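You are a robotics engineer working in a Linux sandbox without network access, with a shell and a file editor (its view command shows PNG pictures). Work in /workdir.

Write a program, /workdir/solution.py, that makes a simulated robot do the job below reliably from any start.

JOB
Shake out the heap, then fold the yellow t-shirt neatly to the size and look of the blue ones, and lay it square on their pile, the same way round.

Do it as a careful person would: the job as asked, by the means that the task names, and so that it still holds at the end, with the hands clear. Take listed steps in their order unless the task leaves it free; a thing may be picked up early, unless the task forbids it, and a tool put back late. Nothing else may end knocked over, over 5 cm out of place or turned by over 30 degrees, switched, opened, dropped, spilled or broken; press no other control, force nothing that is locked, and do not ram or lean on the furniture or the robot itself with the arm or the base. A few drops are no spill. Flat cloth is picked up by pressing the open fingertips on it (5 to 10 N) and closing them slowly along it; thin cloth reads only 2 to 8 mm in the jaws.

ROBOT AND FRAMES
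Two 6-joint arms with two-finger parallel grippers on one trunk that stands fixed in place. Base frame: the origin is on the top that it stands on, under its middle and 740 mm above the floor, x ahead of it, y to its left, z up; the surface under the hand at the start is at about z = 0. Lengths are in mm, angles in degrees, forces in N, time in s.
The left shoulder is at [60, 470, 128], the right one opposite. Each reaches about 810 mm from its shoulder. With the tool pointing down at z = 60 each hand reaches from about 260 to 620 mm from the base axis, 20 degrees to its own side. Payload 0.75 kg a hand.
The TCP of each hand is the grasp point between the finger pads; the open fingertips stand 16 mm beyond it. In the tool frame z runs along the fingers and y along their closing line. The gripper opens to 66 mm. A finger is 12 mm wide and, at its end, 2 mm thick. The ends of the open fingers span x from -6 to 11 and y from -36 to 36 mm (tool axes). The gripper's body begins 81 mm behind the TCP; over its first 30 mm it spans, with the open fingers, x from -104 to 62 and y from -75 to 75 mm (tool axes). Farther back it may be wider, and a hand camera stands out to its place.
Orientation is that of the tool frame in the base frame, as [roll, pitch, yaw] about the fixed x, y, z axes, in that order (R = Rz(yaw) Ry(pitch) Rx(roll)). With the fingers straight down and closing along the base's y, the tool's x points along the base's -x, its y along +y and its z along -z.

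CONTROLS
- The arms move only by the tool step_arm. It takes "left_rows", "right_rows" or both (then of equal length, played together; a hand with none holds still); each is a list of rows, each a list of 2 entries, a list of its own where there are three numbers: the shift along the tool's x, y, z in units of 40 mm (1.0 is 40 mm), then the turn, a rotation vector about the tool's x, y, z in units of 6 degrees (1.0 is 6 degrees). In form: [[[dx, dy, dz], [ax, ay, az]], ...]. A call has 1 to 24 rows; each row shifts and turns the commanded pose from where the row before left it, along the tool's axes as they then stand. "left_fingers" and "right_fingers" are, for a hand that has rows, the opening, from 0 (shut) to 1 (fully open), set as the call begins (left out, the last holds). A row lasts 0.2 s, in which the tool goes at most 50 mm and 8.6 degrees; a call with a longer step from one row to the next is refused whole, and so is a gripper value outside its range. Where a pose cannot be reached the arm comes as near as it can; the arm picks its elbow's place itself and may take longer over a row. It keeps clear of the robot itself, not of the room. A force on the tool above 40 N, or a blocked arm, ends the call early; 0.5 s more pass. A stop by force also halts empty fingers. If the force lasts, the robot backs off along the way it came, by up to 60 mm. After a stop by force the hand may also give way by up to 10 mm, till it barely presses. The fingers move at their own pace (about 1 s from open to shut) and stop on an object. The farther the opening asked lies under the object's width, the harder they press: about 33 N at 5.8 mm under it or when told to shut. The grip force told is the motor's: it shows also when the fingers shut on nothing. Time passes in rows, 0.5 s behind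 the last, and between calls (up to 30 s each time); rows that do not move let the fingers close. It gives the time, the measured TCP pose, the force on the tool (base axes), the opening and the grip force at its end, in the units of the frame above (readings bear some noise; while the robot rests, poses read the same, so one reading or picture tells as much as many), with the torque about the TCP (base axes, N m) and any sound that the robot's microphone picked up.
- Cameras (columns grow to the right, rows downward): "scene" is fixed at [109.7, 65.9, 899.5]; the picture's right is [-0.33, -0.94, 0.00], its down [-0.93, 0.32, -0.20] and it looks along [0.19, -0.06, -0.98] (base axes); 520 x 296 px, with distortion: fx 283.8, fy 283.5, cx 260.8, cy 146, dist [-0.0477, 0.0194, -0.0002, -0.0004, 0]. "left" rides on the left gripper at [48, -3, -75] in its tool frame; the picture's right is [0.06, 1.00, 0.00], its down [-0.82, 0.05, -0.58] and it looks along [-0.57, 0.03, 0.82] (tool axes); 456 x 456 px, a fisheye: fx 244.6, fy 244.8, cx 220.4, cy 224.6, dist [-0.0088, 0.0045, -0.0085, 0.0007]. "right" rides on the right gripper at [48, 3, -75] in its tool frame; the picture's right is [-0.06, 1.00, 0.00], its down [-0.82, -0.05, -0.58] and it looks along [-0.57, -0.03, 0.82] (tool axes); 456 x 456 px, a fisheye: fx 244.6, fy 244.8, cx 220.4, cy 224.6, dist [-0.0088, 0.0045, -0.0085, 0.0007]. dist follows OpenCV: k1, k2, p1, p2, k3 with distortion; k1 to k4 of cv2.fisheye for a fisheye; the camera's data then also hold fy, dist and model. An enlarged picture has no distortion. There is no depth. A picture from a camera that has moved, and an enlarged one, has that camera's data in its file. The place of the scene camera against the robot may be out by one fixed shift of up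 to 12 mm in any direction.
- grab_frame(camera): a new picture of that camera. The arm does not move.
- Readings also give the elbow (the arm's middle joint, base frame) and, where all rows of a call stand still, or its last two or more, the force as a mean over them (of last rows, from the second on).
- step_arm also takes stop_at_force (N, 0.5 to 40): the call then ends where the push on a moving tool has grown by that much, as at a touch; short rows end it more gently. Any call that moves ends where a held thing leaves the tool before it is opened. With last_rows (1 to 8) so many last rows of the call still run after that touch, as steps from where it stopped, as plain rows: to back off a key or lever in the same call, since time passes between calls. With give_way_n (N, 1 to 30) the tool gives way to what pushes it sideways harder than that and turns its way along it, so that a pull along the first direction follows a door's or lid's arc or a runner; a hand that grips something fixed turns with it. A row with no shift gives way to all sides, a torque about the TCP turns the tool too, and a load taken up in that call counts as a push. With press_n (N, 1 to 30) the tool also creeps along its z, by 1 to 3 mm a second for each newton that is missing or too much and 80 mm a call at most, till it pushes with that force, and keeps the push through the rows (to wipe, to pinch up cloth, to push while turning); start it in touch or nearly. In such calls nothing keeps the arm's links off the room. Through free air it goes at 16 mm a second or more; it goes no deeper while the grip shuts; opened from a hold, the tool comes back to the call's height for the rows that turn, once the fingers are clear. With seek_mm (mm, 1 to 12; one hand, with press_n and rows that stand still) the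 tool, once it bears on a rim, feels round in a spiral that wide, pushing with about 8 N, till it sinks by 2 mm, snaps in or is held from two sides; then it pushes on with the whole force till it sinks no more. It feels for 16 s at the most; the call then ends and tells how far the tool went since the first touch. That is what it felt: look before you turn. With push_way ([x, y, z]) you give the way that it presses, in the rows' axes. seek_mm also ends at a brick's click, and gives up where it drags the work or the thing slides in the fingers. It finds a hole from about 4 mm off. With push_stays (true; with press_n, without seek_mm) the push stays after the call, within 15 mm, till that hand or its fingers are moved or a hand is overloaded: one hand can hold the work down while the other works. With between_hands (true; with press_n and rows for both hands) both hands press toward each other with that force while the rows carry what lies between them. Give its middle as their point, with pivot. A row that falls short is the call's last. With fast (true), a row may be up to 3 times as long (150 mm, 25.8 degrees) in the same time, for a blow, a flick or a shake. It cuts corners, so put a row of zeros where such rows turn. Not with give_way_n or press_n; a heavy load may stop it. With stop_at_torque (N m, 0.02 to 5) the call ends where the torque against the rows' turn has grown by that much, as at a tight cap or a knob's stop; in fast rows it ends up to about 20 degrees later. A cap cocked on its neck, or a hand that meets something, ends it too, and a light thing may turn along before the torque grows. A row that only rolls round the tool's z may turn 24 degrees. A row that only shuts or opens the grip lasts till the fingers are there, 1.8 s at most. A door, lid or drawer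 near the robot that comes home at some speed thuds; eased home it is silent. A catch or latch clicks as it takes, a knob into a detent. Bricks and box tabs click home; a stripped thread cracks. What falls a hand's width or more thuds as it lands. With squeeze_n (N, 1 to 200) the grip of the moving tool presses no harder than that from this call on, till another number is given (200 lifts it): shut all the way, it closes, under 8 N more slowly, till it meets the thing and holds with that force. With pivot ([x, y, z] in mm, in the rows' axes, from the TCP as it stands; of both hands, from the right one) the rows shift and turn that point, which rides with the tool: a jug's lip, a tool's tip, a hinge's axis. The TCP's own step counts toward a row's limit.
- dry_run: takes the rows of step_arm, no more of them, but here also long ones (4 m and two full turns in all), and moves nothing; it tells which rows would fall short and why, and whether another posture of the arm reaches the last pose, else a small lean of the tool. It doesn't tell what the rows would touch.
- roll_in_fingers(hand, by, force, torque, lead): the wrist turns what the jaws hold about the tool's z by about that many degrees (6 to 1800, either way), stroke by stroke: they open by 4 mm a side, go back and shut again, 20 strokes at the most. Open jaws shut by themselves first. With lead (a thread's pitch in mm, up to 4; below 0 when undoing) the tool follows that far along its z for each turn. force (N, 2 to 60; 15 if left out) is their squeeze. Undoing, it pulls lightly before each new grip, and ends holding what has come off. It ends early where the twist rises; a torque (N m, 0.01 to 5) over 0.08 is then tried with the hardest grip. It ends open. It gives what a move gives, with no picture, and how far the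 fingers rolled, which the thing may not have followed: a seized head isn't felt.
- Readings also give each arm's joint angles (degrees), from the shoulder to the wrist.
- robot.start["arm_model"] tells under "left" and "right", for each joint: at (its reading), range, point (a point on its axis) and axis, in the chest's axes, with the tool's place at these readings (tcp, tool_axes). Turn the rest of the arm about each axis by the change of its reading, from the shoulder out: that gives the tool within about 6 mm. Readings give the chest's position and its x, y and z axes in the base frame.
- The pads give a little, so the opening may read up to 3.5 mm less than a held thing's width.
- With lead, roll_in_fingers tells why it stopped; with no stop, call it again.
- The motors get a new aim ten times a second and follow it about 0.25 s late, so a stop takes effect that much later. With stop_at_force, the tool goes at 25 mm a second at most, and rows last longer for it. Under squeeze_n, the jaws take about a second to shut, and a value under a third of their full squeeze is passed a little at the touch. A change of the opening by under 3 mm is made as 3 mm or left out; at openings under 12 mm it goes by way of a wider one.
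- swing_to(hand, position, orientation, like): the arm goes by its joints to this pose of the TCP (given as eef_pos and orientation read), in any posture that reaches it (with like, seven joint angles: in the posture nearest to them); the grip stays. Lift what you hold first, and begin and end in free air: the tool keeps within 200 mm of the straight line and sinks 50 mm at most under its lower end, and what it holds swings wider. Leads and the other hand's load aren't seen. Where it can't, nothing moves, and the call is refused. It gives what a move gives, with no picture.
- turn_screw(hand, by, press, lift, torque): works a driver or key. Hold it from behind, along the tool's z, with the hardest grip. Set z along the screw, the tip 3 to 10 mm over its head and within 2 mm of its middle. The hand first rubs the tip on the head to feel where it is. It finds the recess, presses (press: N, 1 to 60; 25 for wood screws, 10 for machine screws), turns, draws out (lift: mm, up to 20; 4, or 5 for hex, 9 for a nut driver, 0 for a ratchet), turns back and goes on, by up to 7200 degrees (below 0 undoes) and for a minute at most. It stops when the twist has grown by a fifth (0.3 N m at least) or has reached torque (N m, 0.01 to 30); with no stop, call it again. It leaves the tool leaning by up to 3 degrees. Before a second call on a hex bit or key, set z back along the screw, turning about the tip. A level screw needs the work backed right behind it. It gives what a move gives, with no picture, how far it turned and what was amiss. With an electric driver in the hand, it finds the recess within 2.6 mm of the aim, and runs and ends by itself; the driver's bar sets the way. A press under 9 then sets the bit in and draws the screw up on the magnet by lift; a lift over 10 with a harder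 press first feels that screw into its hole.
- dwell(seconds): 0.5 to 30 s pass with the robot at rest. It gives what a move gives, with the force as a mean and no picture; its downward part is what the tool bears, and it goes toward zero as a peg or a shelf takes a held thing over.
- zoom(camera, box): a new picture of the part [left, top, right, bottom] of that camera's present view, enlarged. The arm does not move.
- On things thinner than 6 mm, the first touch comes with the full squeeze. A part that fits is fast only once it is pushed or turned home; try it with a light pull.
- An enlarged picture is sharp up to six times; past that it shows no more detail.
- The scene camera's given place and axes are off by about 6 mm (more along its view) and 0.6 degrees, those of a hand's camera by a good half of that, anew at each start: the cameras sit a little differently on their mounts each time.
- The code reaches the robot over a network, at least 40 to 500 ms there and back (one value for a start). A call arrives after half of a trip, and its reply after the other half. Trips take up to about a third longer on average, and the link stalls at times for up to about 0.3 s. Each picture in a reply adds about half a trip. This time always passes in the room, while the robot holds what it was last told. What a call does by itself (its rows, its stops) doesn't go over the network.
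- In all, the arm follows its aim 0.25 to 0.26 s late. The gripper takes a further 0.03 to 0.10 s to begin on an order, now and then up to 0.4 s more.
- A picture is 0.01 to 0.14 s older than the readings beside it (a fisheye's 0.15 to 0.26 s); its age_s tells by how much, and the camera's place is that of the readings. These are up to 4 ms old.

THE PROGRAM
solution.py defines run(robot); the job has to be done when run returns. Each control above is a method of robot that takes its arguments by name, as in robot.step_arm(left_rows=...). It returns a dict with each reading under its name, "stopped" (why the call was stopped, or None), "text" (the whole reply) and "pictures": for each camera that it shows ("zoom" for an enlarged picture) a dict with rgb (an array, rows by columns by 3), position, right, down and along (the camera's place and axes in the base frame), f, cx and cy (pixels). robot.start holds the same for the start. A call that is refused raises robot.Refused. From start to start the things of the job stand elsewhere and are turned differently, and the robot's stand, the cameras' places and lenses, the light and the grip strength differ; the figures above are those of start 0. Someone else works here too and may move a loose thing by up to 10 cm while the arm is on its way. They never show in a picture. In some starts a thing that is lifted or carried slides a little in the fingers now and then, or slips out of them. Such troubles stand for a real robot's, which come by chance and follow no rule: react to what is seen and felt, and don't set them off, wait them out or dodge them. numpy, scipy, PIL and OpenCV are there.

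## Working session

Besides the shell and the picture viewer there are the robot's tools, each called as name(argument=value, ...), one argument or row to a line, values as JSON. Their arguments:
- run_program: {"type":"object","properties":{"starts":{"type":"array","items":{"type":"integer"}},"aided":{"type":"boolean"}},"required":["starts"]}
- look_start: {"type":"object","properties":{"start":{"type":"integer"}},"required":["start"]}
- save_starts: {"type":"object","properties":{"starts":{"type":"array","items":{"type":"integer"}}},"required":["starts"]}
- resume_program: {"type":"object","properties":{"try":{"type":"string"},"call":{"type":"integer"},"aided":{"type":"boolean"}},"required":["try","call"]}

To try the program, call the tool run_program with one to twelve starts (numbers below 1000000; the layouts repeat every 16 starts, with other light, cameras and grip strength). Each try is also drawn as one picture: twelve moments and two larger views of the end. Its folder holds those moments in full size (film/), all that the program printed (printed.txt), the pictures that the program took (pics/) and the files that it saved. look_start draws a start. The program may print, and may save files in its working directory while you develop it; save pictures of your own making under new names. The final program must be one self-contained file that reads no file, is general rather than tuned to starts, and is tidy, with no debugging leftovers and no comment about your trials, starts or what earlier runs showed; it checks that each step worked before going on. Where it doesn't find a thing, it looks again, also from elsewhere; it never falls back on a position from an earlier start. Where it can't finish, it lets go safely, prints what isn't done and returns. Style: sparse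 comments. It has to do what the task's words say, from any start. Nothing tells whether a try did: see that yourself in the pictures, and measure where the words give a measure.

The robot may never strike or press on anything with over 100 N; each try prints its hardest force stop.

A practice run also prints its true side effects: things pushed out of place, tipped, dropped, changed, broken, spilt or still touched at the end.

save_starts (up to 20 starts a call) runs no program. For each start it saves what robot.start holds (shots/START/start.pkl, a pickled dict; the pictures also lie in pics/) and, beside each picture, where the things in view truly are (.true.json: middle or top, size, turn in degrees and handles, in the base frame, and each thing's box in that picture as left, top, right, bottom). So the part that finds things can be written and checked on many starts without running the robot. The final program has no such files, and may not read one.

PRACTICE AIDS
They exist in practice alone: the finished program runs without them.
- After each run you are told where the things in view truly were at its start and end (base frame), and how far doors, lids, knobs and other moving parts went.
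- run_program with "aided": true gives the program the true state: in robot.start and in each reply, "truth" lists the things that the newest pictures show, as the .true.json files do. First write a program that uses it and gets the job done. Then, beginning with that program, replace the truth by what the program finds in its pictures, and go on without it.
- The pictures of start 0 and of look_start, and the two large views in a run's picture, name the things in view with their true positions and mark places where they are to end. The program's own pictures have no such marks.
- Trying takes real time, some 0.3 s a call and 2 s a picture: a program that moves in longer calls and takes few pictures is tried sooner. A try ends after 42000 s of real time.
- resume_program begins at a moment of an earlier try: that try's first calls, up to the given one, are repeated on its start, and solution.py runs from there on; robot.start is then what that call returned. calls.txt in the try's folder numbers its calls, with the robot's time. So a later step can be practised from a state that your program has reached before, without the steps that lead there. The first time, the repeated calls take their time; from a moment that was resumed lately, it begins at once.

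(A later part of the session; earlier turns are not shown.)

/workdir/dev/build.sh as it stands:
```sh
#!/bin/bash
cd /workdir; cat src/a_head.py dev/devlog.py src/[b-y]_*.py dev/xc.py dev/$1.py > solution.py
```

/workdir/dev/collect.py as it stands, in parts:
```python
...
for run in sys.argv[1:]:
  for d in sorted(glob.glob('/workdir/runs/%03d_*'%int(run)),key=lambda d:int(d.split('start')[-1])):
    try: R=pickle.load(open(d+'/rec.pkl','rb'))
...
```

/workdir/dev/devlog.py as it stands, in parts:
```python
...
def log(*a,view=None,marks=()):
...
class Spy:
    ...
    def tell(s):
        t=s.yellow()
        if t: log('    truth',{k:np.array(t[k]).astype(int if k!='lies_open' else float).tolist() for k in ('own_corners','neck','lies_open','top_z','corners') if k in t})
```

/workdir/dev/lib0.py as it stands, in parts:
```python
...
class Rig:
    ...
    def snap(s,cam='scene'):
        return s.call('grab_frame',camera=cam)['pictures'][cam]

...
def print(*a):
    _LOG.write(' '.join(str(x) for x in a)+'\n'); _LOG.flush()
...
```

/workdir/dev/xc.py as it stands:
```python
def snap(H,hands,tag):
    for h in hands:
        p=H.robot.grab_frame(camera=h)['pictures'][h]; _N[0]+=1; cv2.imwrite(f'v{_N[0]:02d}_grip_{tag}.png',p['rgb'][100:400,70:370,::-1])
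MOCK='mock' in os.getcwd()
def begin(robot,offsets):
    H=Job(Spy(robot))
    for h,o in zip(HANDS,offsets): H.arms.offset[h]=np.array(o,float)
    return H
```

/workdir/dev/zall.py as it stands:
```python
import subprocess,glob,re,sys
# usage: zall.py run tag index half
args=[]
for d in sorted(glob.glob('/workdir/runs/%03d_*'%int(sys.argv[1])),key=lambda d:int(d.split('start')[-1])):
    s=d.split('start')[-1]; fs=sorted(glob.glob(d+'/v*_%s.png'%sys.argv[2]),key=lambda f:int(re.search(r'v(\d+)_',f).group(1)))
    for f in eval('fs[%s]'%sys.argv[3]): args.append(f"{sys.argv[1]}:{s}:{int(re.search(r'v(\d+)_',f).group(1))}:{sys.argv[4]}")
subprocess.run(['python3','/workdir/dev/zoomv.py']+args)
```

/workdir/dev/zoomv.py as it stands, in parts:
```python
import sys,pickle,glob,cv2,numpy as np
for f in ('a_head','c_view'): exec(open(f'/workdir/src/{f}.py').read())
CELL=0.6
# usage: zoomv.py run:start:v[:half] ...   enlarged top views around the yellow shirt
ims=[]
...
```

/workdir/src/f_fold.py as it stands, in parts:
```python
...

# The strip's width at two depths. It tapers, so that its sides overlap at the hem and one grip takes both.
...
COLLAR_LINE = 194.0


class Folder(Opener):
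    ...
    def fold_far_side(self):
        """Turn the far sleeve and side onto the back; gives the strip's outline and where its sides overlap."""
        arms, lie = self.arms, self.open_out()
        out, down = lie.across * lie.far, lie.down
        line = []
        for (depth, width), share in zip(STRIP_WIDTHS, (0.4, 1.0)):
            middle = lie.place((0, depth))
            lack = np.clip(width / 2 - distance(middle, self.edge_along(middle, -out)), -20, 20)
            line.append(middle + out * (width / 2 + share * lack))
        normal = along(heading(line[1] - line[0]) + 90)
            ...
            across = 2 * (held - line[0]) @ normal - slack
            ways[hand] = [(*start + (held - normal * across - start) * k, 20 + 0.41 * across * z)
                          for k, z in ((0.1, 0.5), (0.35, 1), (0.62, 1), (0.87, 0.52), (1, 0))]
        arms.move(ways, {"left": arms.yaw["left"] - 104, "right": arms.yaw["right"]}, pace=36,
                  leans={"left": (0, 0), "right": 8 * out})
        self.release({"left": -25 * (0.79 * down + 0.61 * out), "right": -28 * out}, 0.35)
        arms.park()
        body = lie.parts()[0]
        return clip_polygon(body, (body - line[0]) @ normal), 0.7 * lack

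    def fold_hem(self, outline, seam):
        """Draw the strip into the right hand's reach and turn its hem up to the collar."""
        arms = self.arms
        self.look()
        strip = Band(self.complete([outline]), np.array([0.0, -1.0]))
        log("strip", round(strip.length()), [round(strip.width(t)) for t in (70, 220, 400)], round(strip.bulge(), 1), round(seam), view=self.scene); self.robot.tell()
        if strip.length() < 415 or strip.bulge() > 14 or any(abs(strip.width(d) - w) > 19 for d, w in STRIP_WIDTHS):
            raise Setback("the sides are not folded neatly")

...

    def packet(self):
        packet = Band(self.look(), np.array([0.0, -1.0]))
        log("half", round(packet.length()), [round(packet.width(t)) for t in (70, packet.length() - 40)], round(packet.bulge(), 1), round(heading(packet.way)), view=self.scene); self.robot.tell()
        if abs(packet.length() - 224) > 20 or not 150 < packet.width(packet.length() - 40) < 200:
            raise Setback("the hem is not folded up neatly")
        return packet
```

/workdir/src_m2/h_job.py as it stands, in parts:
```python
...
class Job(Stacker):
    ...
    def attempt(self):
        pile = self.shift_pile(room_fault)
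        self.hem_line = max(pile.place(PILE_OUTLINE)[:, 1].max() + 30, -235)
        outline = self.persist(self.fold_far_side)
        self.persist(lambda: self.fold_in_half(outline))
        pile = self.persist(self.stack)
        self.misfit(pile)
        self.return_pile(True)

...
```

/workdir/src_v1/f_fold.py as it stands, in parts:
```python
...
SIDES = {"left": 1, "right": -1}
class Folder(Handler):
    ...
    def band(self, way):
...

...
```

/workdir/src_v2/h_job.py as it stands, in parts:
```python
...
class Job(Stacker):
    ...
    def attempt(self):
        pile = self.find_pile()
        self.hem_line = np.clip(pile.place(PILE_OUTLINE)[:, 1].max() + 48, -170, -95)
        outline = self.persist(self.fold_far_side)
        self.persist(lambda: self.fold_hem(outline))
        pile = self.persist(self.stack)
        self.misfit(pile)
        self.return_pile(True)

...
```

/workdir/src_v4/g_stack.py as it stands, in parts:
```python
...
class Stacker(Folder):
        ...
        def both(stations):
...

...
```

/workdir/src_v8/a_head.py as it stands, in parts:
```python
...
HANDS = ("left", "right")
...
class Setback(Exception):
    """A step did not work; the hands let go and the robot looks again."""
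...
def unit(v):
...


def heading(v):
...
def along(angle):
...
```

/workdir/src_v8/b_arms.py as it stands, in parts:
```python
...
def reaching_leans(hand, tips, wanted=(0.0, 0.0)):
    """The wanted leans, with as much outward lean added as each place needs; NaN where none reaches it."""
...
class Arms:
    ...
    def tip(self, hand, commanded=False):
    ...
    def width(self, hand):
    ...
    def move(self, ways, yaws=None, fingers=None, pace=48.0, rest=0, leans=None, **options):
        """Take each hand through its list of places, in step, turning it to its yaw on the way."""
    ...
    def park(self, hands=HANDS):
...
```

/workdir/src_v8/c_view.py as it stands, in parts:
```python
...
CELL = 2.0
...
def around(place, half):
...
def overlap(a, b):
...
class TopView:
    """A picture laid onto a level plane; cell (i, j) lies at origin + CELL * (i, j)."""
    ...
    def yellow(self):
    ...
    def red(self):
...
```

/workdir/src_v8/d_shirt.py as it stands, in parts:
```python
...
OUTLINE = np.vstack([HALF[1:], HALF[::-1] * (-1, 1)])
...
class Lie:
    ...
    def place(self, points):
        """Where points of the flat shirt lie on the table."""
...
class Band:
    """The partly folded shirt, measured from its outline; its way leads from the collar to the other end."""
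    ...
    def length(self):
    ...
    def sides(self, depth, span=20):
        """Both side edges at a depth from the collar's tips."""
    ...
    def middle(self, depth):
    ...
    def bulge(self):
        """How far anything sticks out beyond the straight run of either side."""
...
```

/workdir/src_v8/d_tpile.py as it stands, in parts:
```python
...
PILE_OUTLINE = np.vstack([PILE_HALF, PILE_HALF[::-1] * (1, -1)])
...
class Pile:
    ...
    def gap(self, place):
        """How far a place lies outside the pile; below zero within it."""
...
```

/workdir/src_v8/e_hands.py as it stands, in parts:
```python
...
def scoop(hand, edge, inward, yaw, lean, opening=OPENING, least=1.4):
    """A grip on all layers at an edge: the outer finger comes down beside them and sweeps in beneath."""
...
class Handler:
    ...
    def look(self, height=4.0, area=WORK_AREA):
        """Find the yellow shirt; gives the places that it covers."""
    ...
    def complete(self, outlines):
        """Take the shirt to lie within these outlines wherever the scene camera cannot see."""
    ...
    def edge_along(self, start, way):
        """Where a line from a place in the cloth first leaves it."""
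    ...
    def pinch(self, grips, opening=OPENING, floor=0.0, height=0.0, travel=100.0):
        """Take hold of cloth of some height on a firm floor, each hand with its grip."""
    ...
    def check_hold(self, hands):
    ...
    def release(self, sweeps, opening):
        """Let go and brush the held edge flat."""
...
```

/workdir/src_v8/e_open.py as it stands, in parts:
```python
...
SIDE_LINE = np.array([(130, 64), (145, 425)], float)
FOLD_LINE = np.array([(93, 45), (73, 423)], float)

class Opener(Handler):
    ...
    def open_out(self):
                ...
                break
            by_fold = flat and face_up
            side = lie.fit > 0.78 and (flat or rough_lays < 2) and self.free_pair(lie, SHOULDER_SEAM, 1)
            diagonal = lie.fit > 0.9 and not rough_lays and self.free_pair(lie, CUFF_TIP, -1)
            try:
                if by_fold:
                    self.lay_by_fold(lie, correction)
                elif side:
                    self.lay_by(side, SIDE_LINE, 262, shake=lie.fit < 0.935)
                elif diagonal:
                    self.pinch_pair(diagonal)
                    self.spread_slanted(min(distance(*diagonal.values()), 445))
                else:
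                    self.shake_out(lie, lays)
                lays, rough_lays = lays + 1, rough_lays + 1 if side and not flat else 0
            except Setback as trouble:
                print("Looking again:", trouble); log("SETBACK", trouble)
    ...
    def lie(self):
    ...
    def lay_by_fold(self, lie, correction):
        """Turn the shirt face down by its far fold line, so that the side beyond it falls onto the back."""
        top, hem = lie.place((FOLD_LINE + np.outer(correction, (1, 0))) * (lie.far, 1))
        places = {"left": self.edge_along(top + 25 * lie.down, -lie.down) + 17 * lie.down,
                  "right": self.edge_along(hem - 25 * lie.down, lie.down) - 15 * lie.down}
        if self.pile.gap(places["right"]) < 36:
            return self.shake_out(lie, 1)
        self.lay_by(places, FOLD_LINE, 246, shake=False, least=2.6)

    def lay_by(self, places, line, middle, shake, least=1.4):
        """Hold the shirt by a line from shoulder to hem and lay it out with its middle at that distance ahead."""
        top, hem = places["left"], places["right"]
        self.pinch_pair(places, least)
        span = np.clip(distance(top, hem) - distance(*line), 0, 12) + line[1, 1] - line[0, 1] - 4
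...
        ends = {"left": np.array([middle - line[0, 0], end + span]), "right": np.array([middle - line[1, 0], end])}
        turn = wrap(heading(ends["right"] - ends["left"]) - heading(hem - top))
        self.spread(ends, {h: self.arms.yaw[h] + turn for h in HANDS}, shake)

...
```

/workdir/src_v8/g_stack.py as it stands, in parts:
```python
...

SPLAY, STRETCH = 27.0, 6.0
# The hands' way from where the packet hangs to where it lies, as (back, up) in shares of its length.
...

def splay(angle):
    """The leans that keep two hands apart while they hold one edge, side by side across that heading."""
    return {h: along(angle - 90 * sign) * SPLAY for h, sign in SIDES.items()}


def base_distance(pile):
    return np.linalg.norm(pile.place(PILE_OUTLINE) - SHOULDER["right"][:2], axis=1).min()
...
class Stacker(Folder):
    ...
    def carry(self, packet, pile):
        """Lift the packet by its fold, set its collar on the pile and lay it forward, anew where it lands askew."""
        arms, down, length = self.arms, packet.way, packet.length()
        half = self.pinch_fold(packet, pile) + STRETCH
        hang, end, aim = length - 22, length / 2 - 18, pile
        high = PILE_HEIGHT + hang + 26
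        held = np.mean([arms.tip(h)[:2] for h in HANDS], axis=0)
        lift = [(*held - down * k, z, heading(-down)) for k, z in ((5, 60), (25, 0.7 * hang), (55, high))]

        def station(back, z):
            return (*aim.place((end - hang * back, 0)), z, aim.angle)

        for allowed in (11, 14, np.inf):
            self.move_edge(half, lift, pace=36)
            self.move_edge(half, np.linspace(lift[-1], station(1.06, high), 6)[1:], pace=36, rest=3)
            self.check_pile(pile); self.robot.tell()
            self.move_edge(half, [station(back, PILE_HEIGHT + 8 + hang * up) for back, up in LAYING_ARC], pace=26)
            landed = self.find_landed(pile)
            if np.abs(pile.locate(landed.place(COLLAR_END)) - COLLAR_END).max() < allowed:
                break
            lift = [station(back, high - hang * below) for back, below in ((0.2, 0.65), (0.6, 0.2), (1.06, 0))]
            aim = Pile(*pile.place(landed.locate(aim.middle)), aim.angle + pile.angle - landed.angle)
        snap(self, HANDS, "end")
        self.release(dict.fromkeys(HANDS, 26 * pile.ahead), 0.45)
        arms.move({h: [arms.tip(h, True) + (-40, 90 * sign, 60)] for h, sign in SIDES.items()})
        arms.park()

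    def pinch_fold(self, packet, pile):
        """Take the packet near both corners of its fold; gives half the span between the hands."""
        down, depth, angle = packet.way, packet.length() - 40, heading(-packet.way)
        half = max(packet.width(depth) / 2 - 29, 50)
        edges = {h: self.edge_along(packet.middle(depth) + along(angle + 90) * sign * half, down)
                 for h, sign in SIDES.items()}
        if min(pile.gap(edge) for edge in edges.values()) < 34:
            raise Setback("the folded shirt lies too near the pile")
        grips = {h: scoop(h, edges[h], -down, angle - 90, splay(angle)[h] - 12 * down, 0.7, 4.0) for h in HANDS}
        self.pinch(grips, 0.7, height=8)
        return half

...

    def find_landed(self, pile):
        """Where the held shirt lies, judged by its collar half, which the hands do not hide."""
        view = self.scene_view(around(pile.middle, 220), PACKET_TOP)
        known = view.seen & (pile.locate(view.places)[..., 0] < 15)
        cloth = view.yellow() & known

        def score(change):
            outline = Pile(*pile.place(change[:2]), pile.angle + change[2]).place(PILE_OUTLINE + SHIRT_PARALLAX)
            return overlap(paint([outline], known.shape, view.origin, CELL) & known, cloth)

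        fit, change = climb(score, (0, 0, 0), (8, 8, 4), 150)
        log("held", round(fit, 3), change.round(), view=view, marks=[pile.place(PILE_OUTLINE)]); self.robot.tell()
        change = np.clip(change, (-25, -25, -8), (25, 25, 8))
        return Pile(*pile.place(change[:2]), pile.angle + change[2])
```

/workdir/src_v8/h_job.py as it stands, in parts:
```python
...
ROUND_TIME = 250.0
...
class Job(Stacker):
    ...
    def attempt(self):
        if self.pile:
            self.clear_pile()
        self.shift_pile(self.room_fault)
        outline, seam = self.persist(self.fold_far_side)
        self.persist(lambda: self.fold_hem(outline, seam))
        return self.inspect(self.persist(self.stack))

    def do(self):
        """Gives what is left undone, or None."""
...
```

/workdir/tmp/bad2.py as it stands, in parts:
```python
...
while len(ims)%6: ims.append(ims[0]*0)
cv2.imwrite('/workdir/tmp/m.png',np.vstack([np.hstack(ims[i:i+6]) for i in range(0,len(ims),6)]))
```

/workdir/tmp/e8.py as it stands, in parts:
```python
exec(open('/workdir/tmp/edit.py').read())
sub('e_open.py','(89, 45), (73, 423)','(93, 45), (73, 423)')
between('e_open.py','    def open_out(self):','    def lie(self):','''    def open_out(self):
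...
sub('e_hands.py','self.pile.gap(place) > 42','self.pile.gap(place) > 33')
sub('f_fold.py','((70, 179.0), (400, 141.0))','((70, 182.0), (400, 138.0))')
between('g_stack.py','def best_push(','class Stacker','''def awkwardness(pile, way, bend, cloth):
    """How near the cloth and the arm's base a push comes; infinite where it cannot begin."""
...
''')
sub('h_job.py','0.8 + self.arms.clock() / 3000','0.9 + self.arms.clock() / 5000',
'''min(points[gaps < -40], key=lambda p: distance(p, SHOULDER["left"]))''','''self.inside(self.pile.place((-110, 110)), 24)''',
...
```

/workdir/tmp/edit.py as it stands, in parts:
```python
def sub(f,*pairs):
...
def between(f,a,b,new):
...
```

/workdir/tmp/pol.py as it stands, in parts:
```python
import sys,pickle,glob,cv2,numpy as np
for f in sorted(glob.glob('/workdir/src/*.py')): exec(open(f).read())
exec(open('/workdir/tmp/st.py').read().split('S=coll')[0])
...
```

View /workdir/runs/043_start112/film.png

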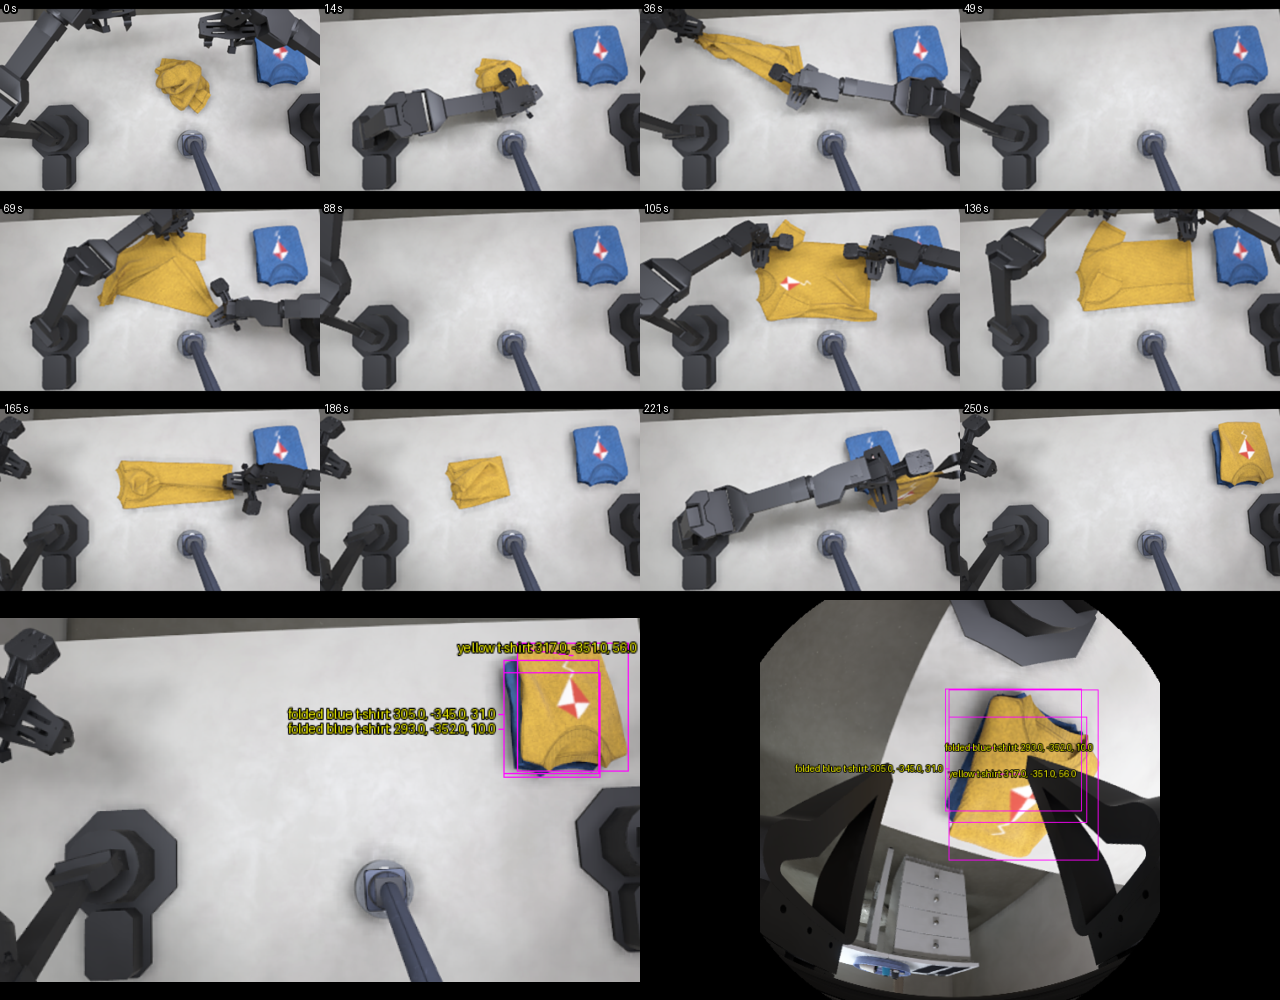

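```bash
cd /workdir && cat > dev/ends.py <<'E'
import sys,glob,json,cv2,numpy as np
for f in sorted(glob.glob('/workdir/src/*.py')): exec(open(f).read())
def load(f):
    p=json.load(open(f[:-3]+'json')); p['rgb']=cv2.imread(f)[...,::-1].copy(); return p
ims=[]
for d in sorted(glob.glob('/workdir/runs/%03d_*'%int(sys.argv[1])),key=lambda d:int(d.split('start')[-1])):
    best=None
    for f in sorted(glob.glob(d+'/pics/*_zoom.png'),key=lambda f:int(f.split('/')[-1].split('_')[0]))[::-1][:12]:
        p=load(f); v=TopView(p,(60,560,-640,80),60.); y=v.yellow(); r=(v.red()&y).sum()
        if y.sum()*4<25000 or r<40:
            if best: break
            continue
        c=v.places[y].mean(0); dark=(v.rgb.max(-1)[(np.linalg.norm(v.places-c,axis=-1)<135)&v.seen]<70).mean()
        if best is None or (c[1]>best[0][1]-8 and dark<0.12): best=(c,p,f)
    if best is None: print(d,'none'); continue
    c,p,f=best; CELL=0.8; v=TopView(p,around(c,170),60.); y=v.yellow(); (_,_),(w,h),a=cv2.minAreaRect(v.places[y].astype('f4')); fill=y.sum()*CELL**2/w/h; CELL=2.0
    im=np.ascontiguousarray(v.rgb[::-1,::-1,::-1])[:424,:424].copy(); cv2.putText(im,f"{d.split('start')[-1]} {f.split('/')[-1][:3]} {max(w,h):.0f}x{min(w,h):.0f} fill {fill:.2f}",(3,18),0,0.6,(0,0,0),2); ims.append(im)
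while len(ims)%4: ims.append(ims[0]*0)
cv2.imwrite('/workdir/tmp/m.png',np.vstack([np.hstack(ims[i:i+4]) for i in range(0,len(ims),4)]))
E
python3 dev/ends.py 43
```

```text
(no output)
```

View /workdir/tmp/m.png

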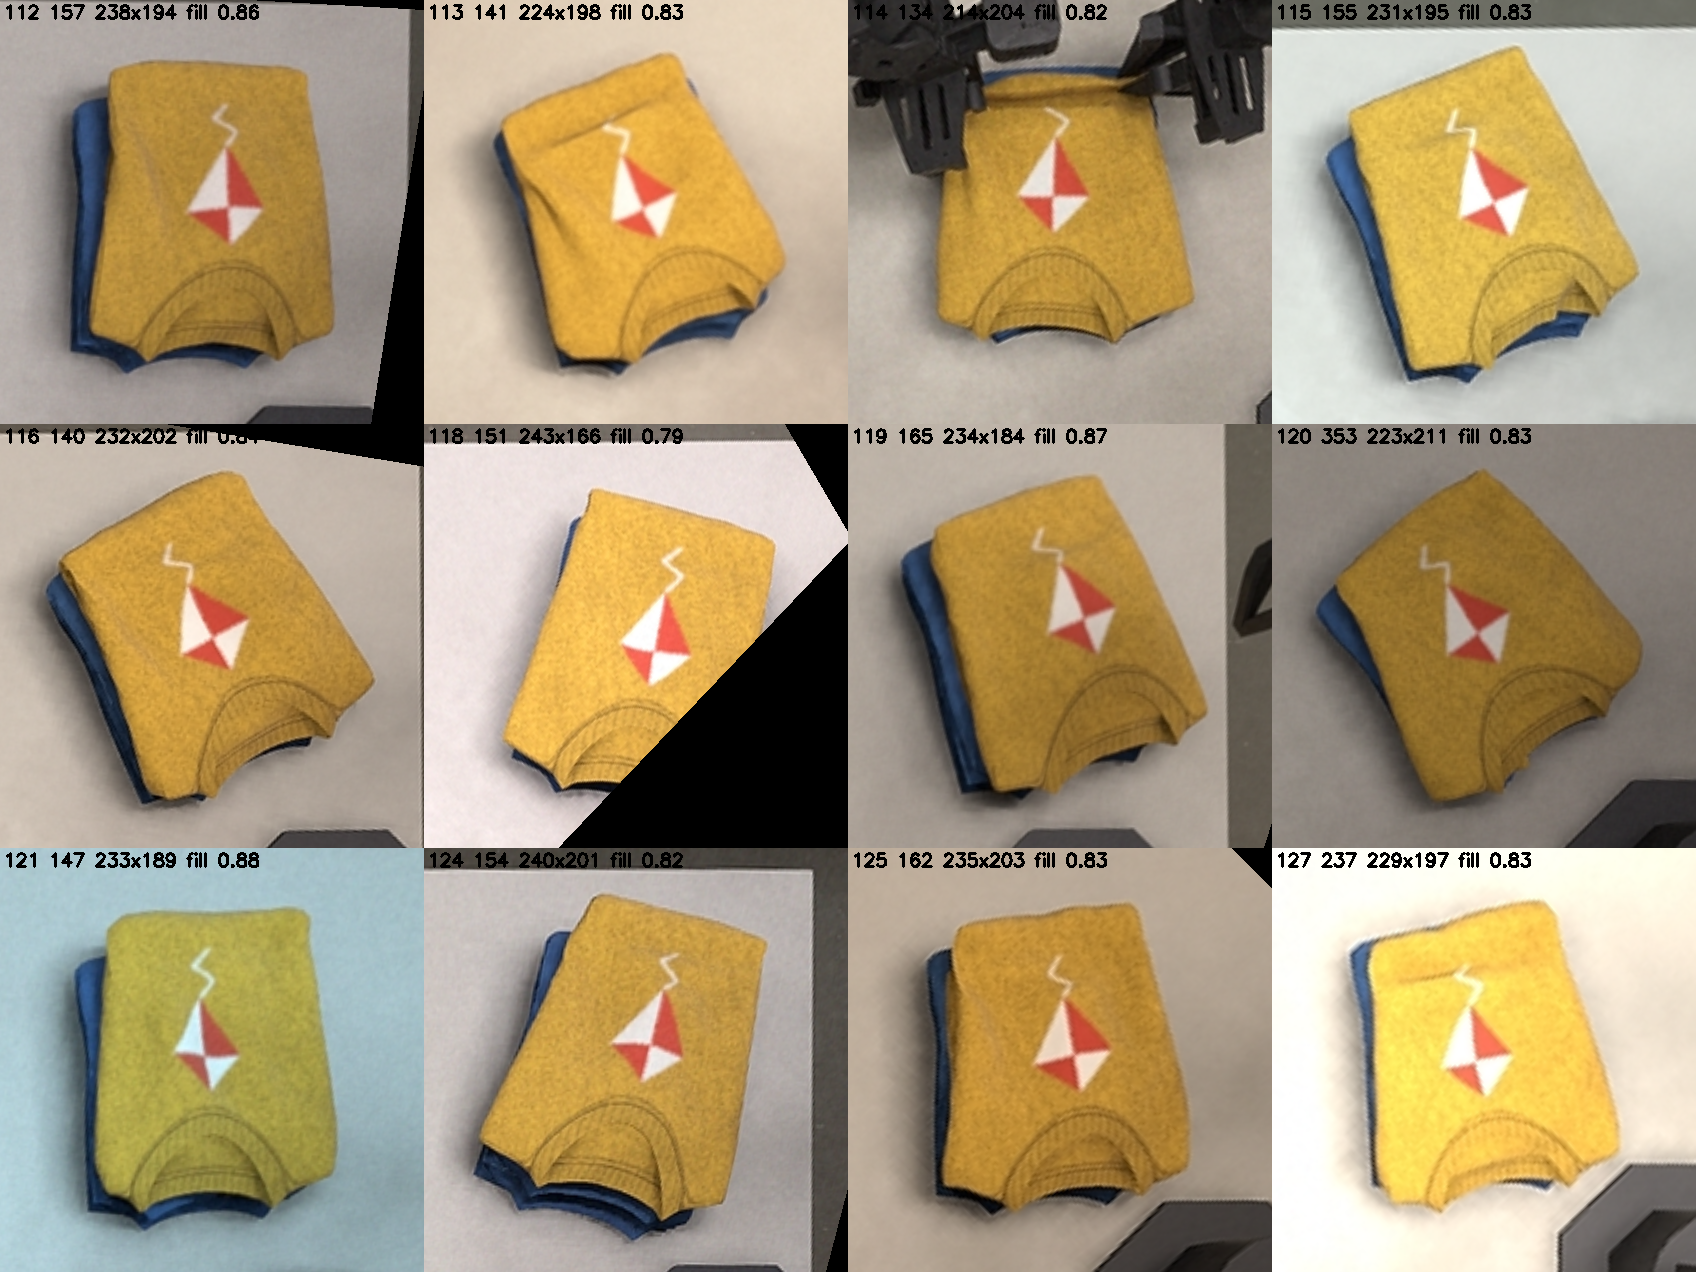

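```bash
cd /workdir && cat > tmp/fill.py <<'E'
import sys,pickle,glob,cv2,numpy as np
for f in sorted(glob.glob('/workdir/src/*.py')): exec(open(f).read())
A=cv2.contourArea(OUTLINE.astype('f4')); print('flat',A,'blue',cv2.contourArea(PILE_OUTLINE.astype('f4')))
for d in sorted(glob.glob('/workdir/runs/041_*')):
    R=pickle.load(open(d+'/rec.pkl','rb')); T=[t for r in R if r['truth'] for t in r['truth'] if 'yellow' in t['name']]
    t=T[-1]; C=np.array(t['corners'])[:,:2]; a,b=np.linalg.norm(C[0]-C[1]),np.linalg.norm(C[1]-C[2])
    print(d[-3:],t['lies_open'],max(x['lies_open'] for x in T),round(a),round(b),np.round([np.linalg.norm(C[2]-C[3]),np.linalg.norm(C[3]-C[0])]),t.get('size'),t['top_z'])
print(t); print([t for t in R[-1]['truth'] if 'blue' in t['name']])
E
python3 tmp/fill.py; python3 dev/zall.py 41 bare : 150
```

```text
flat 144033.0 blue 36669.0
t80 0.26 0.86 145 197 [172. 199.] None 79.0
t81 0.25 0.86 184 181 [193. 142.] None 78.0
t82 0.28 0.89 157 200 [189. 205.] None 77.0
t83 0.28 0.85 150 200 [214. 205.] None 77.0
t84 0.27 0.83 142 207 [194. 200.] None 77.0
t85 0.25 0.89 146 218 [158. 200.] None 78.0
t86 0.27 0.9 194 195 [199. 156.] None 79.0
t87 0.28 0.91 145 206 [192. 200.] None 76.0
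t88 0.27 0.92 150 195 [190. 205.] None 77.0
t91 0.27 0.89 208 185 [200. 144.] None 77.0
t93 0.28 0.83 131 196 [206. 210.] None 81.0
t95 0.25 0.86 145 186 [173. 198.] None 80.0
{'name': 'yellow t-shirt', 'centre': [250.0, -313.0, 57.0], 'corners': [[364.0, -346.0, 64.0], [315.0, -210.0, 57.0], [135.0, -258.0, 48.0], [182.0, -425.0, 64.0]], 'top_z': 80.0, 'own_corners': [[163.0, -364.0, 45.0], [161.0, -341.0, 45.0], [210.0, -375.0, 69.0], [190.0, -283.0, 60.0]], 'lies_open': 0.25, 'neck': [150.0, -342.0, 48.0]}
[{'name': 'folded blue t-shirt', 'centre': [251.0, -300.0, 31.0], 'size': [189.0, 229.0, 21.0], 'yaw': 107.0, 'tilt': 0, 'foot_top_z': [21.0, 42.0]}, {'name': 'folded blue t-shirt', 'centre': [241.0, -309.0, 10.0], 'size': [189.0, 229.0, 21.0], 'yaw': 105.0, 'tilt': 0, 'foot_top_z': [-2.0, 22.0]}]
```

View /workdir/tmp/m.png

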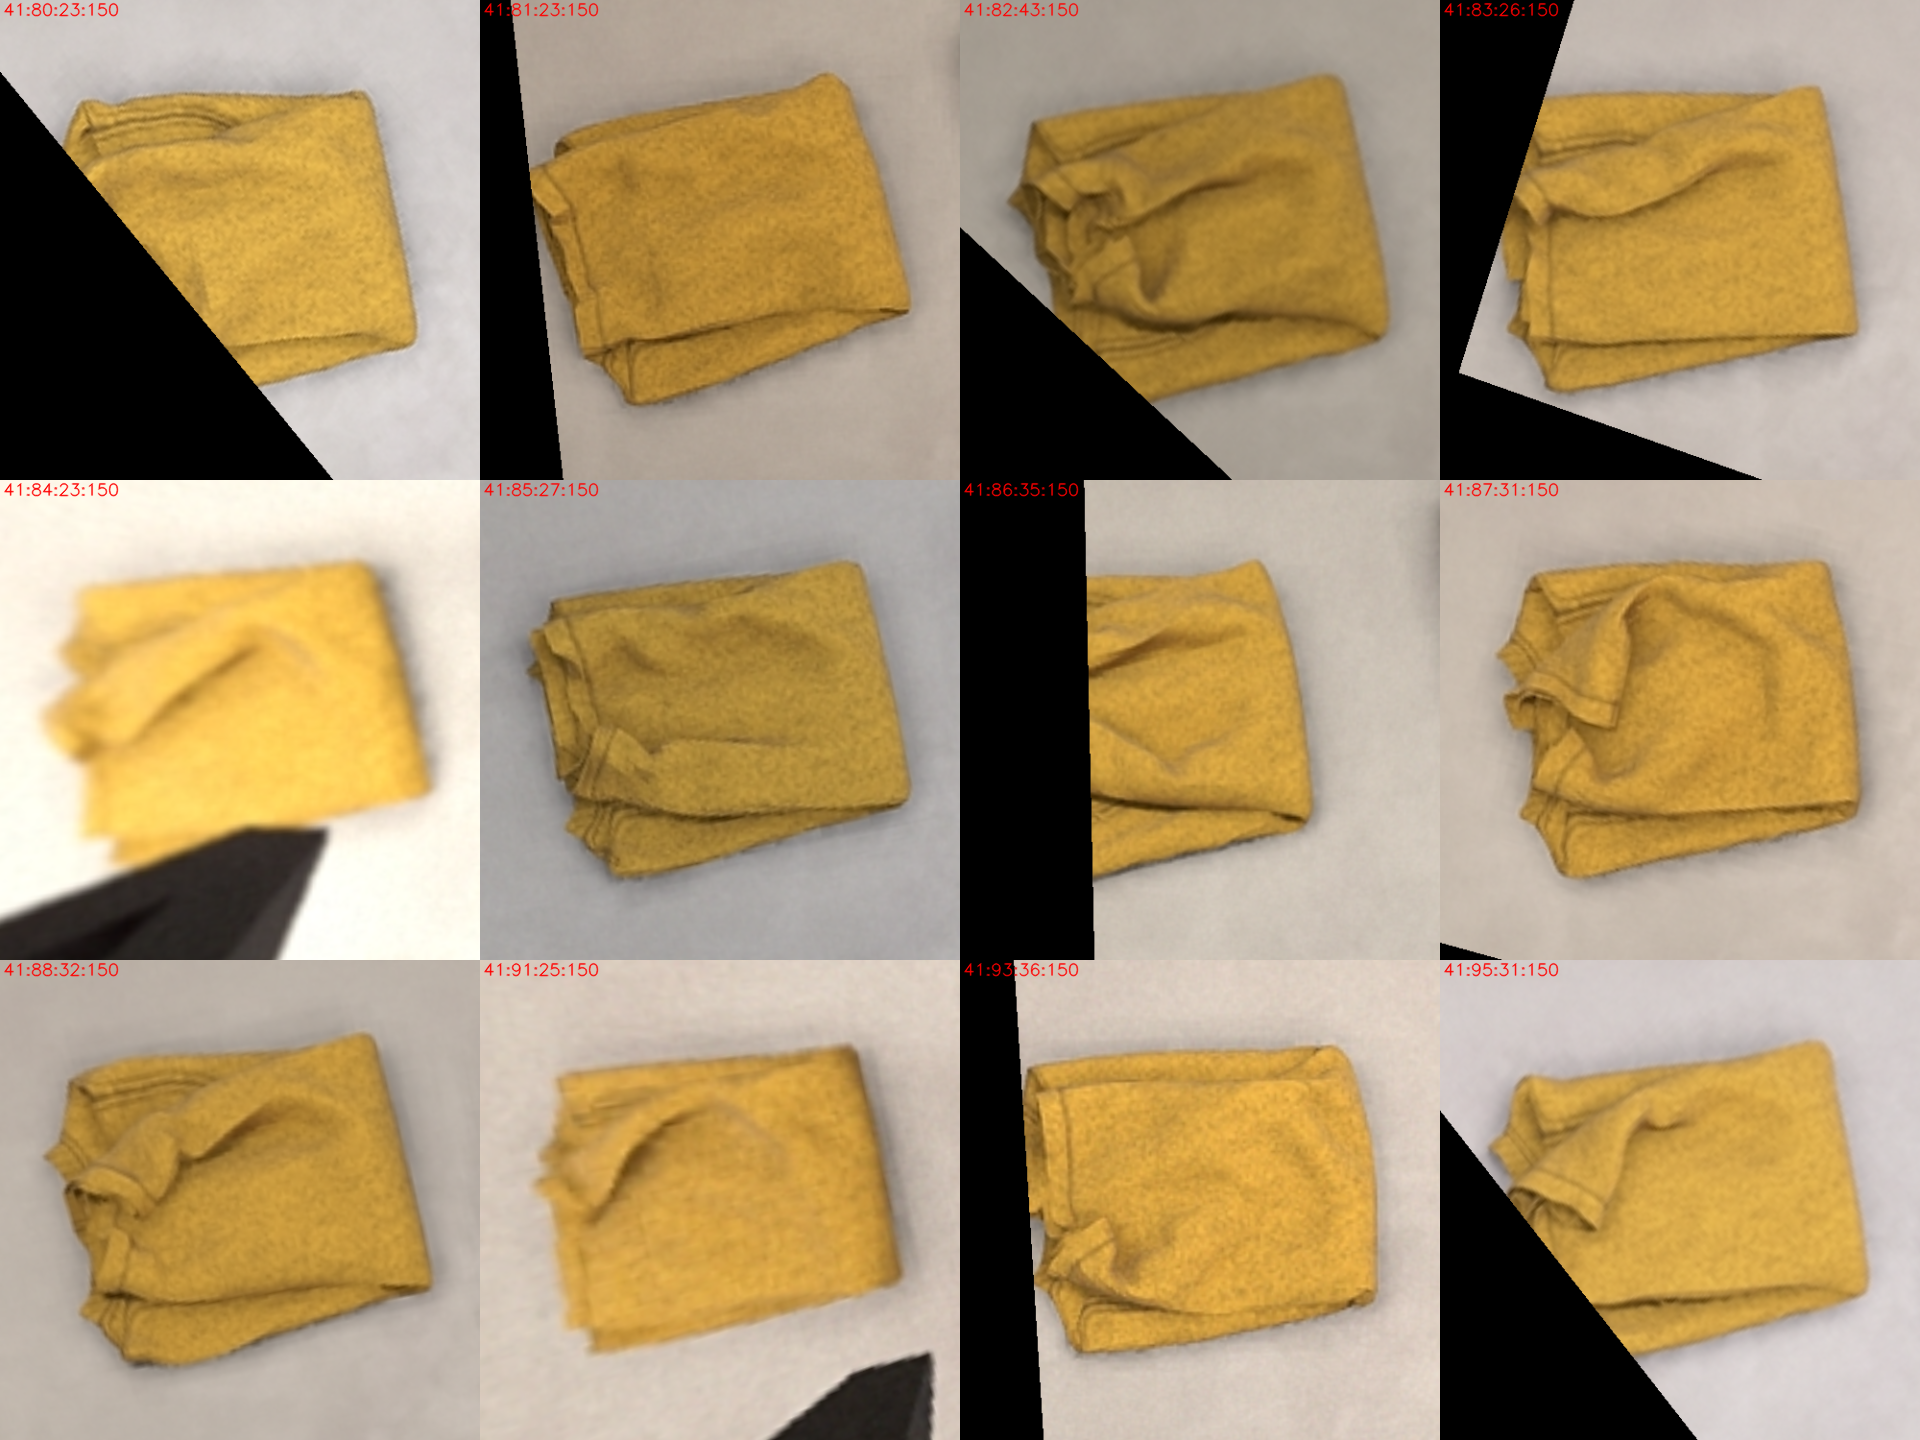

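```bash
cd /workdir && cat > tmp/e9.py <<'E'
exec(open('/workdir/tmp/edit.py').read())
sub('e_open.py','(93, 45), (73, 423)','(93, 45), (86, 423)',
'''                    self.lay_by(side, SIDE_LINE, 262, shake=lie.fit < 0.935)''','''                    end = np.clip(self.pile.place(PILE_OUTLINE)[:, 1].max() + 82, -165, -88)
                    self.lay_by(side, SIDE_LINE, 132, (117, end), shake=lie.fit < 0.935)''',
'self.lay_by(places, FOLD_LINE, 246, shake=False, least=2.6)','self.lay_by(places, FOLD_LINE, 152, (195, -88), shake=False, least=2.6)',
'''    def lay_by(self, places, line, middle, shake, least=1.4):
        """Hold the shirt by a line from shoulder to hem and lay it out with its middle at that distance ahead."""''',
'''    def lay_by(self, places, line, ahead, end, shake, least=1.4):
        """Hold the shirt by a line from shoulder to hem and lay it out, the shoulder so far ahead, the hem at the end."""''',
'''        end = np.clip(self.pile.place(PILE_OUTLINE)[:, 1].max() + 82, -165, -88)
        ends = {"left": np.array([middle - line[0, 0], end + span]), "right": np.array([middle - line[1, 0], end])}''',
'''        ends = {"left": np.array([ahead, end[1] + np.sqrt(span ** 2 - (ahead - end[0]) ** 2)]), "right": np.array(end)}''')
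sub('f_fold.py','''# The strip's width at two depths. It tapers, so that its sides overlap at the hem and one grip takes both.
STRIP_WIDTHS = ((70, 182.0), (400, 138.0))
COLLAR_LINE = 194.0
''','''# The strip's width at two depths. It tapers a little, so that the hem stays hidden behind the shoulders.
STRIP_WIDTHS = ((70, 182.0), (400, 168.0))
COLLAR_LINE = 190.0
SPLAY = 27.0


def splay(angle):
    """The leans that keep two hands apart while they hold one edge, side by side across that heading."""
    return {h: along(angle - 90 * sign) * SPLAY for h, sign in SIDES.items()}
''',"gives the strip's outline and where its sides overlap.","gives the strip's outline.",' @ normal), 0.7 * lack',' @ normal)')
between('f_fold.py','    def fold_hem(','    def packet(','''    def pinch_end(self, band, height, least):
        """Take the band near both corners of its end; gives half the span between the hands."""
        down, depth, angle = band.way, band.length() - 40, heading(-band.way)
        half, grips = max(band.width(depth) / 2 - 30, 50), {}
        for hand, sign in SIDES.items():
            edge = self.edge_along(band.middle(depth) + along(angle + 90) * sign * half, down)
            if self.pile.gap(edge) < 34:
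                raise Setback("the folded shirt lies too near the pile")
            tips = self.arms.offset[hand] + (*edge - 9 * down, 14)
            lean = reaching_leans(hand, tips, splay(angle)[hand] - 12 * down)[0]
            # A hand that has to lean outward takes the edge aslant, so that its outer finger is still the lower one.
            ways = angle - sign * np.arange(70)
            way = ways[np.minimum(lean @ along(ways), 11).argmax()]
            grips[hand] = scoop(hand, edge, along(way), way - 90, lean, 0.7, least)
        log("end", {h: (g.place.round(), round(g.yaw), g.lean.round()) for h, g in grips.items()}, round(angle))
        self.pinch(grips, 0.7, height=height)
        return half

    def move_edge(self, half, stations, **options):
        """Carry the edge between the hands through stations: its middle's place and the heading across it."""
        ways = {h: [(*(x, y) + along(angle + 90) * sign * half, z) for x, y, z, angle in stations]
                for h, sign in SIDES.items()}
        last = stations[-1][3]
        self.arms.move(ways, dict.fromkeys(HANDS, last - 90), leans=splay(last), **options)
        self.check_hold(HANDS)

    def fold_hem(self, outline):
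        """Draw the strip by its hem until both hands reach the collar, and turn the hem up to it."""
        self.look()
        strip = Band(self.complete([outline]), np.array([0.0, -1.0]))
        log("strip", round(strip.length()), [round(strip.width(t)) for t in (70, 220, 400)], round(strip.bulge(), 1), view=self.scene); self.robot.tell()
        if strip.length() < 415 or strip.bulge() > 14 or any(abs(strip.width(d) - w) > 19 for d, w in STRIP_WIDTHS):
            raise Setback("the sides are not folded neatly")

        half = self.pinch_end(strip, 3, 2.6) + 3
        start, down = np.mean([self.arms.tip(h)[:2] for h in HANDS], axis=0), strip.way
        top = start + down * (max(strip.middle(16)[1] - COLLAR_LINE, 20) - 62)
        self.move_edge(half, [(*start + (top - start) * k, z, heading(-down))
                              for k, z in ((0.2, 60), (0.5, 120), (1, 175))], pace=30)

        points = self.look()
        collar = np.min(points @ down)
        chest, out = points[np.abs(points @ down - collar - 70) < 20], along(heading(down) + 90)
        drift = np.percentile(chest @ out, 99) - strip.sides(70)[1] @ out
        target = down * (collar + 40) + out * (strip.middle(70) @ out + np.clip(drift, -20, 20))
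        down = unit(top - target)
        log("dragged", target.round(), round(drift), round(heading(down)), view=self.scene, marks=[target]); self.robot.tell(); snap(self, HANDS, "drag")
        self.move_edge(half, [(*top + (target - top) * k, z, heading(-down))
                              for k, z in ((0.3, 170), (0.55, 145), (0.8, 93), (0.95, 48), (1, 22))], pace=30)
        snap(self, HANDS, "hem")
        self.release(dict.fromkeys(HANDS, -30 * down), 0.4)
        self.arms.park()

''')
sub('g_stack.py','SPLAY, STRETCH = 27.0, 6.0','STRETCH = 6.0','''def splay(angle):
    """The leans that keep two hands apart while they hold one edge, side by side across that heading."""
    return {h: along(angle - 90 * sign) * SPLAY for h, sign in SIDES.items()}


''','','self.pinch_fold(packet, pile)','self.pinch_end(packet, 8, 4.0)')
between('g_stack.py','    def pinch_fold(','    def find_landed(','')
sub('h_job.py','outline, seam = self','outline = self','fold_hem(outline, seam)','fold_hem(outline)')
E
python3 tmp/e9.py; grep -h "dragged\|> strip\|> half" runs/041_*/log.txt | head -40; cat runs/043_start112/calls.txt | sed -n 30,62p | tr '\n' ';'; cat dev/x18.py; cat dev/story.py
```

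```text
<v17> strip 438 [191, 163, 137] 3.9 -2
<v19> dragged [232. 166.] -82
<v20> half 220 [193, 167] 1.4 -82
<v24> half 220 [193, 167] 1.4 -82
<v17> strip 437 [178, 152, 128] 4.4 -6
<v19> dragged [225. 155.] -80
<v20> half 216 [178, 159] 1.5 -75
<v24> half 215 [178, 159] 1.4 -75
<v37> strip 443 [188, 166, 140] 4.9 -4
<v39> dragged [231. 169.] -82
<v40> half 220 [186, 172] 1.5 -79
<v44> half 220 [186, 172] 1.5 -79
<v20> strip 431 [181, 156, 142] 5.4 -8
<v22> dragged [248. 178.] -85
<v23> half 218 [181, 159] 1.7 -84
<v27> half 218 [181, 159] 1.7 -84
<v17> strip 438 [176, 154, 139] 4.4 -9
<v19> dragged [223. 165.] -80
<v20> half 223 [177, 158] 1.5 -79
<v24> half 223 [178, 158] 1.6 -79
<v21> strip 440 [176, 154, 142] 3.6 -11
<v23> dragged [214. 168.] -79
<v24> half 219 [177, 159] 2.5 -79
<v28> half 219 [177, 159] 2.4 -79
<v29> strip 432 [186, 160, 140] 3.9 3
<v31> dragged [239. 180.] -83
<v32> half 220 [188, 169] 2.1 -82
<v36> half 220 [188, 169] 2.1 -82
<v25> strip 437 [186, 166, 148] 4.2 -6
<v27> dragged [231. 171.] -82
<v28> half 217 [189, 169] 1.8 -84
<v32> half 217 [189, 169] 1.8 -84
<v25> strip 440 [192, 164, 142] 5.6 -11
<v27> dragged [232. 168.] -82
<v28> half 220 [193, 167] 4.8 -79
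<v33> half 220 [193, 166] 4.8 -79
<v18> strip 440 [178, 157, 140] 3.6 -9
<v20> dragged [221. 175.] -80
<v21> half 215 [177, 160] 1.1 -81
<v26> half 216 [176, 160] 1.1 -81
30 59.7 s step_arm;31 62.6 s step_arm;32 62.9 s zoom;33 67.0 s step_arm;34 67.2 s grab_frame;35 67.6 s grab_frame;36 69.3 s step_arm;37 71.4 s step_arm;38 72.7 s step_arm;39 75.4 s step_arm;40 81.3 s step_arm;41 85.3 s step_arm;42 88.1 s step_arm;43 92.7 s step_arm;44 94.4 s step_arm;45 95.8 s step_arm;46 99.5 s step_arm;47 99.7 s zoom;48 103.2 s step_arm;49 103.4 s grab_frame;50 103.8 s grab_frame;51 105.4 s step_arm;52 106.9 s step_arm;53 108.2 s step_arm;54 110.0 s step_arm;55 116.3 s step_arm;56 117.5 s step_arm;57 121.1 s step_arm;58 125.7 s step_arm;59 128.0 s step_arm;60 129.4 s step_arm;61 131.9 s step_arm;62 132.1 s zoom;TIME_LIMIT=125.0
def run(robot):
    if START==71:
        H=begin(robot,[(-4,2,3),(-4,6,3)]); H.find_pile()
        try: H.open_out()
        except Setback as e: print(e)
        return
    H=begin(robot,[(0,0,3),(0,0,3)]); H.arms.park(); C=np.array([(172,-15),(332,15)])
    H.shift_pile(lambda p:reach_fault(p,C)); H.return_pile()
import sys,glob,re
# usage: story.py run [starts]  one line per decision
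run=int(sys.argv[1]); want=sys.argv[2].split(',') if len(sys.argv)>2 else None
for d in sorted(glob.glob('/workdir/runs/%03d_*'%run),key=lambda d:int(d.split('start')[-1])):
    s=d.split('start')[-1]
    if want and s not in want: continue
    t=0; out=[]; L=open(d+'/log.txt').read().split('\n'); last=''
    for l in L:
        m=re.search(r't=([\d.]+)',l)
        if l.startswith('  [') and m:
            t=float(m.group(1)); w=re.findall(r'w([\d.]+) g',l)
            if ' 5r P' in last and ' 5r P' not in l: out.append('w'+'/'.join(w))
            last=l
            tail=re.sub(r'.*g[\d.]+ ?','',l).strip()
            if tail: out.append('STOP:'+tail[:40])
        elif '> lie' in l:
            m=re.match(r'<v(\d+)> lie \[(.*)\] ([\d.]+) (\w+) (\w+)',l); v=m.group(2).replace('.','').split()
            out.append(f"\n   v{m.group(1)} t{t:.0f} fit{m.group(3)} {'F' if m.group(4)=='True' else '-'}{'U' if m.group(5)=='True' else '-'} ({','.join(v)})")
        elif '> rope' in l: out.append('rope'+l.split()[-1])
        elif '> lay ' in l: out.append('lay'+l.split()[-1])
        elif l.startswith('SETBACK'): out.append('!'+l[8:50])
        elif re.search('> (strip|half|laid)',l): out.append(f'\n   t{t:.0f} '+l[:75])
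        elif l.startswith('push'): out.append(l)
    print('==',s,'end t',t,' '.join(out))
```

```bash
cd /workdir && cat > dev/x21.py <<'E'
TIME_LIMIT=330.0; ROUND_TIME=300.0
def run(robot):
    undone=Job(Spy(robot)).do(); log("END",undone); print("END",undone)
E
bash dev/build.sh x21; python3 dev/mock.py 12 14:12:10 30:0:14 30:0:17 30:0:19 30:0:20 30:0:22 30:0:20 30:0:20 30:0:22 30:0:20 30:0:20 30:0:22 30:0:20 30:0:28 | tail -5;  grep -v '^  ' tmp/mock_start12/log.txt | cut -c1-150 | head -12
```

```text
END the shirt is not folded and stacked: the sides are not folded neatly
mock done 22 calls 45 s; cpu 1.0
<v01> lie [195.  77. 263.  16. 159.] 0.964 True False [-119.  -19.] [([323.0, -369.0, 31.0], -18.0), ([313.0, -370.0, 10.0], -21.0)]
<v02> lay [353. 214.] [ 308. -144.] 360
<v03> sight left [353. 214.] [0. 0.] 1.0 [0. 0. 3.]
<v04> sight right [ 308. -144.] [0. 0.] 1.0 [0. 0. 3.]
<v05> lie [224.  33. 271.   3.  81.] 0.974 True False [ 3. 15.] [([310.0, -349.0, 31.0], 3.0), ([298.0, -355.0, 10.0], 1.0)]
<v06> sight left [441. 148.] [0. 0.] 1.0 [0.  0.  1.5]
<v07> sight right [ 382. -159.] [0. 0.] 1.0 [0.  0.  1.5]
<v08> strip 439 [182, 165, 142] 2.2
END the shirt is not folded and stacked: the sides are not folded neatly
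```

resume_program(
  try="043_start112",
  call=46,
  aided=true,
)

```text
start 112: the program ran to its end; ended at 245 s after 88 calls; force stops 0; side effects: none; picture: runs/044_start112/film.png
truly, at the start (base frame, mm): yellow t-shirt middle [224.0, 17.0, 32.0], its own corners (two of the hem, then the upper outer ends) [[220.0, 96.0, 1.0], [228.0, 24.0, 1.0], [126.0, -32.0, 1.0], [301.0, 72.0, 1.0]], the middle of its top edge [202.0, -67.0, 5.0], 21% lying open; folded blue t-shirt middle [310.0, -349.0, 31.0], turned 93.0 degrees; folded blue t-shirt middle [298.0, -355.0, 10.0], turned 91.0 degrees
truly, at the end (base frame, mm): yellow t-shirt middle [316.0, -344.0, 55.0], its own corners (two of the hem, then the upper outer ends) [[210.0, -395.0, 46.0], [241.0, -326.0, 60.0], [276.0, -388.0, 62.0], [277.0, -293.0, 53.0]], the middle of its top edge [208.0, -361.0, 43.0], 27% lying open; folded blue t-shirt middle [311.0, -345.0, 31.0], turned 95.0 degrees; folded blue t-shirt middle [298.0, -352.0, 10.0], turned 93.0 degrees
END None
```

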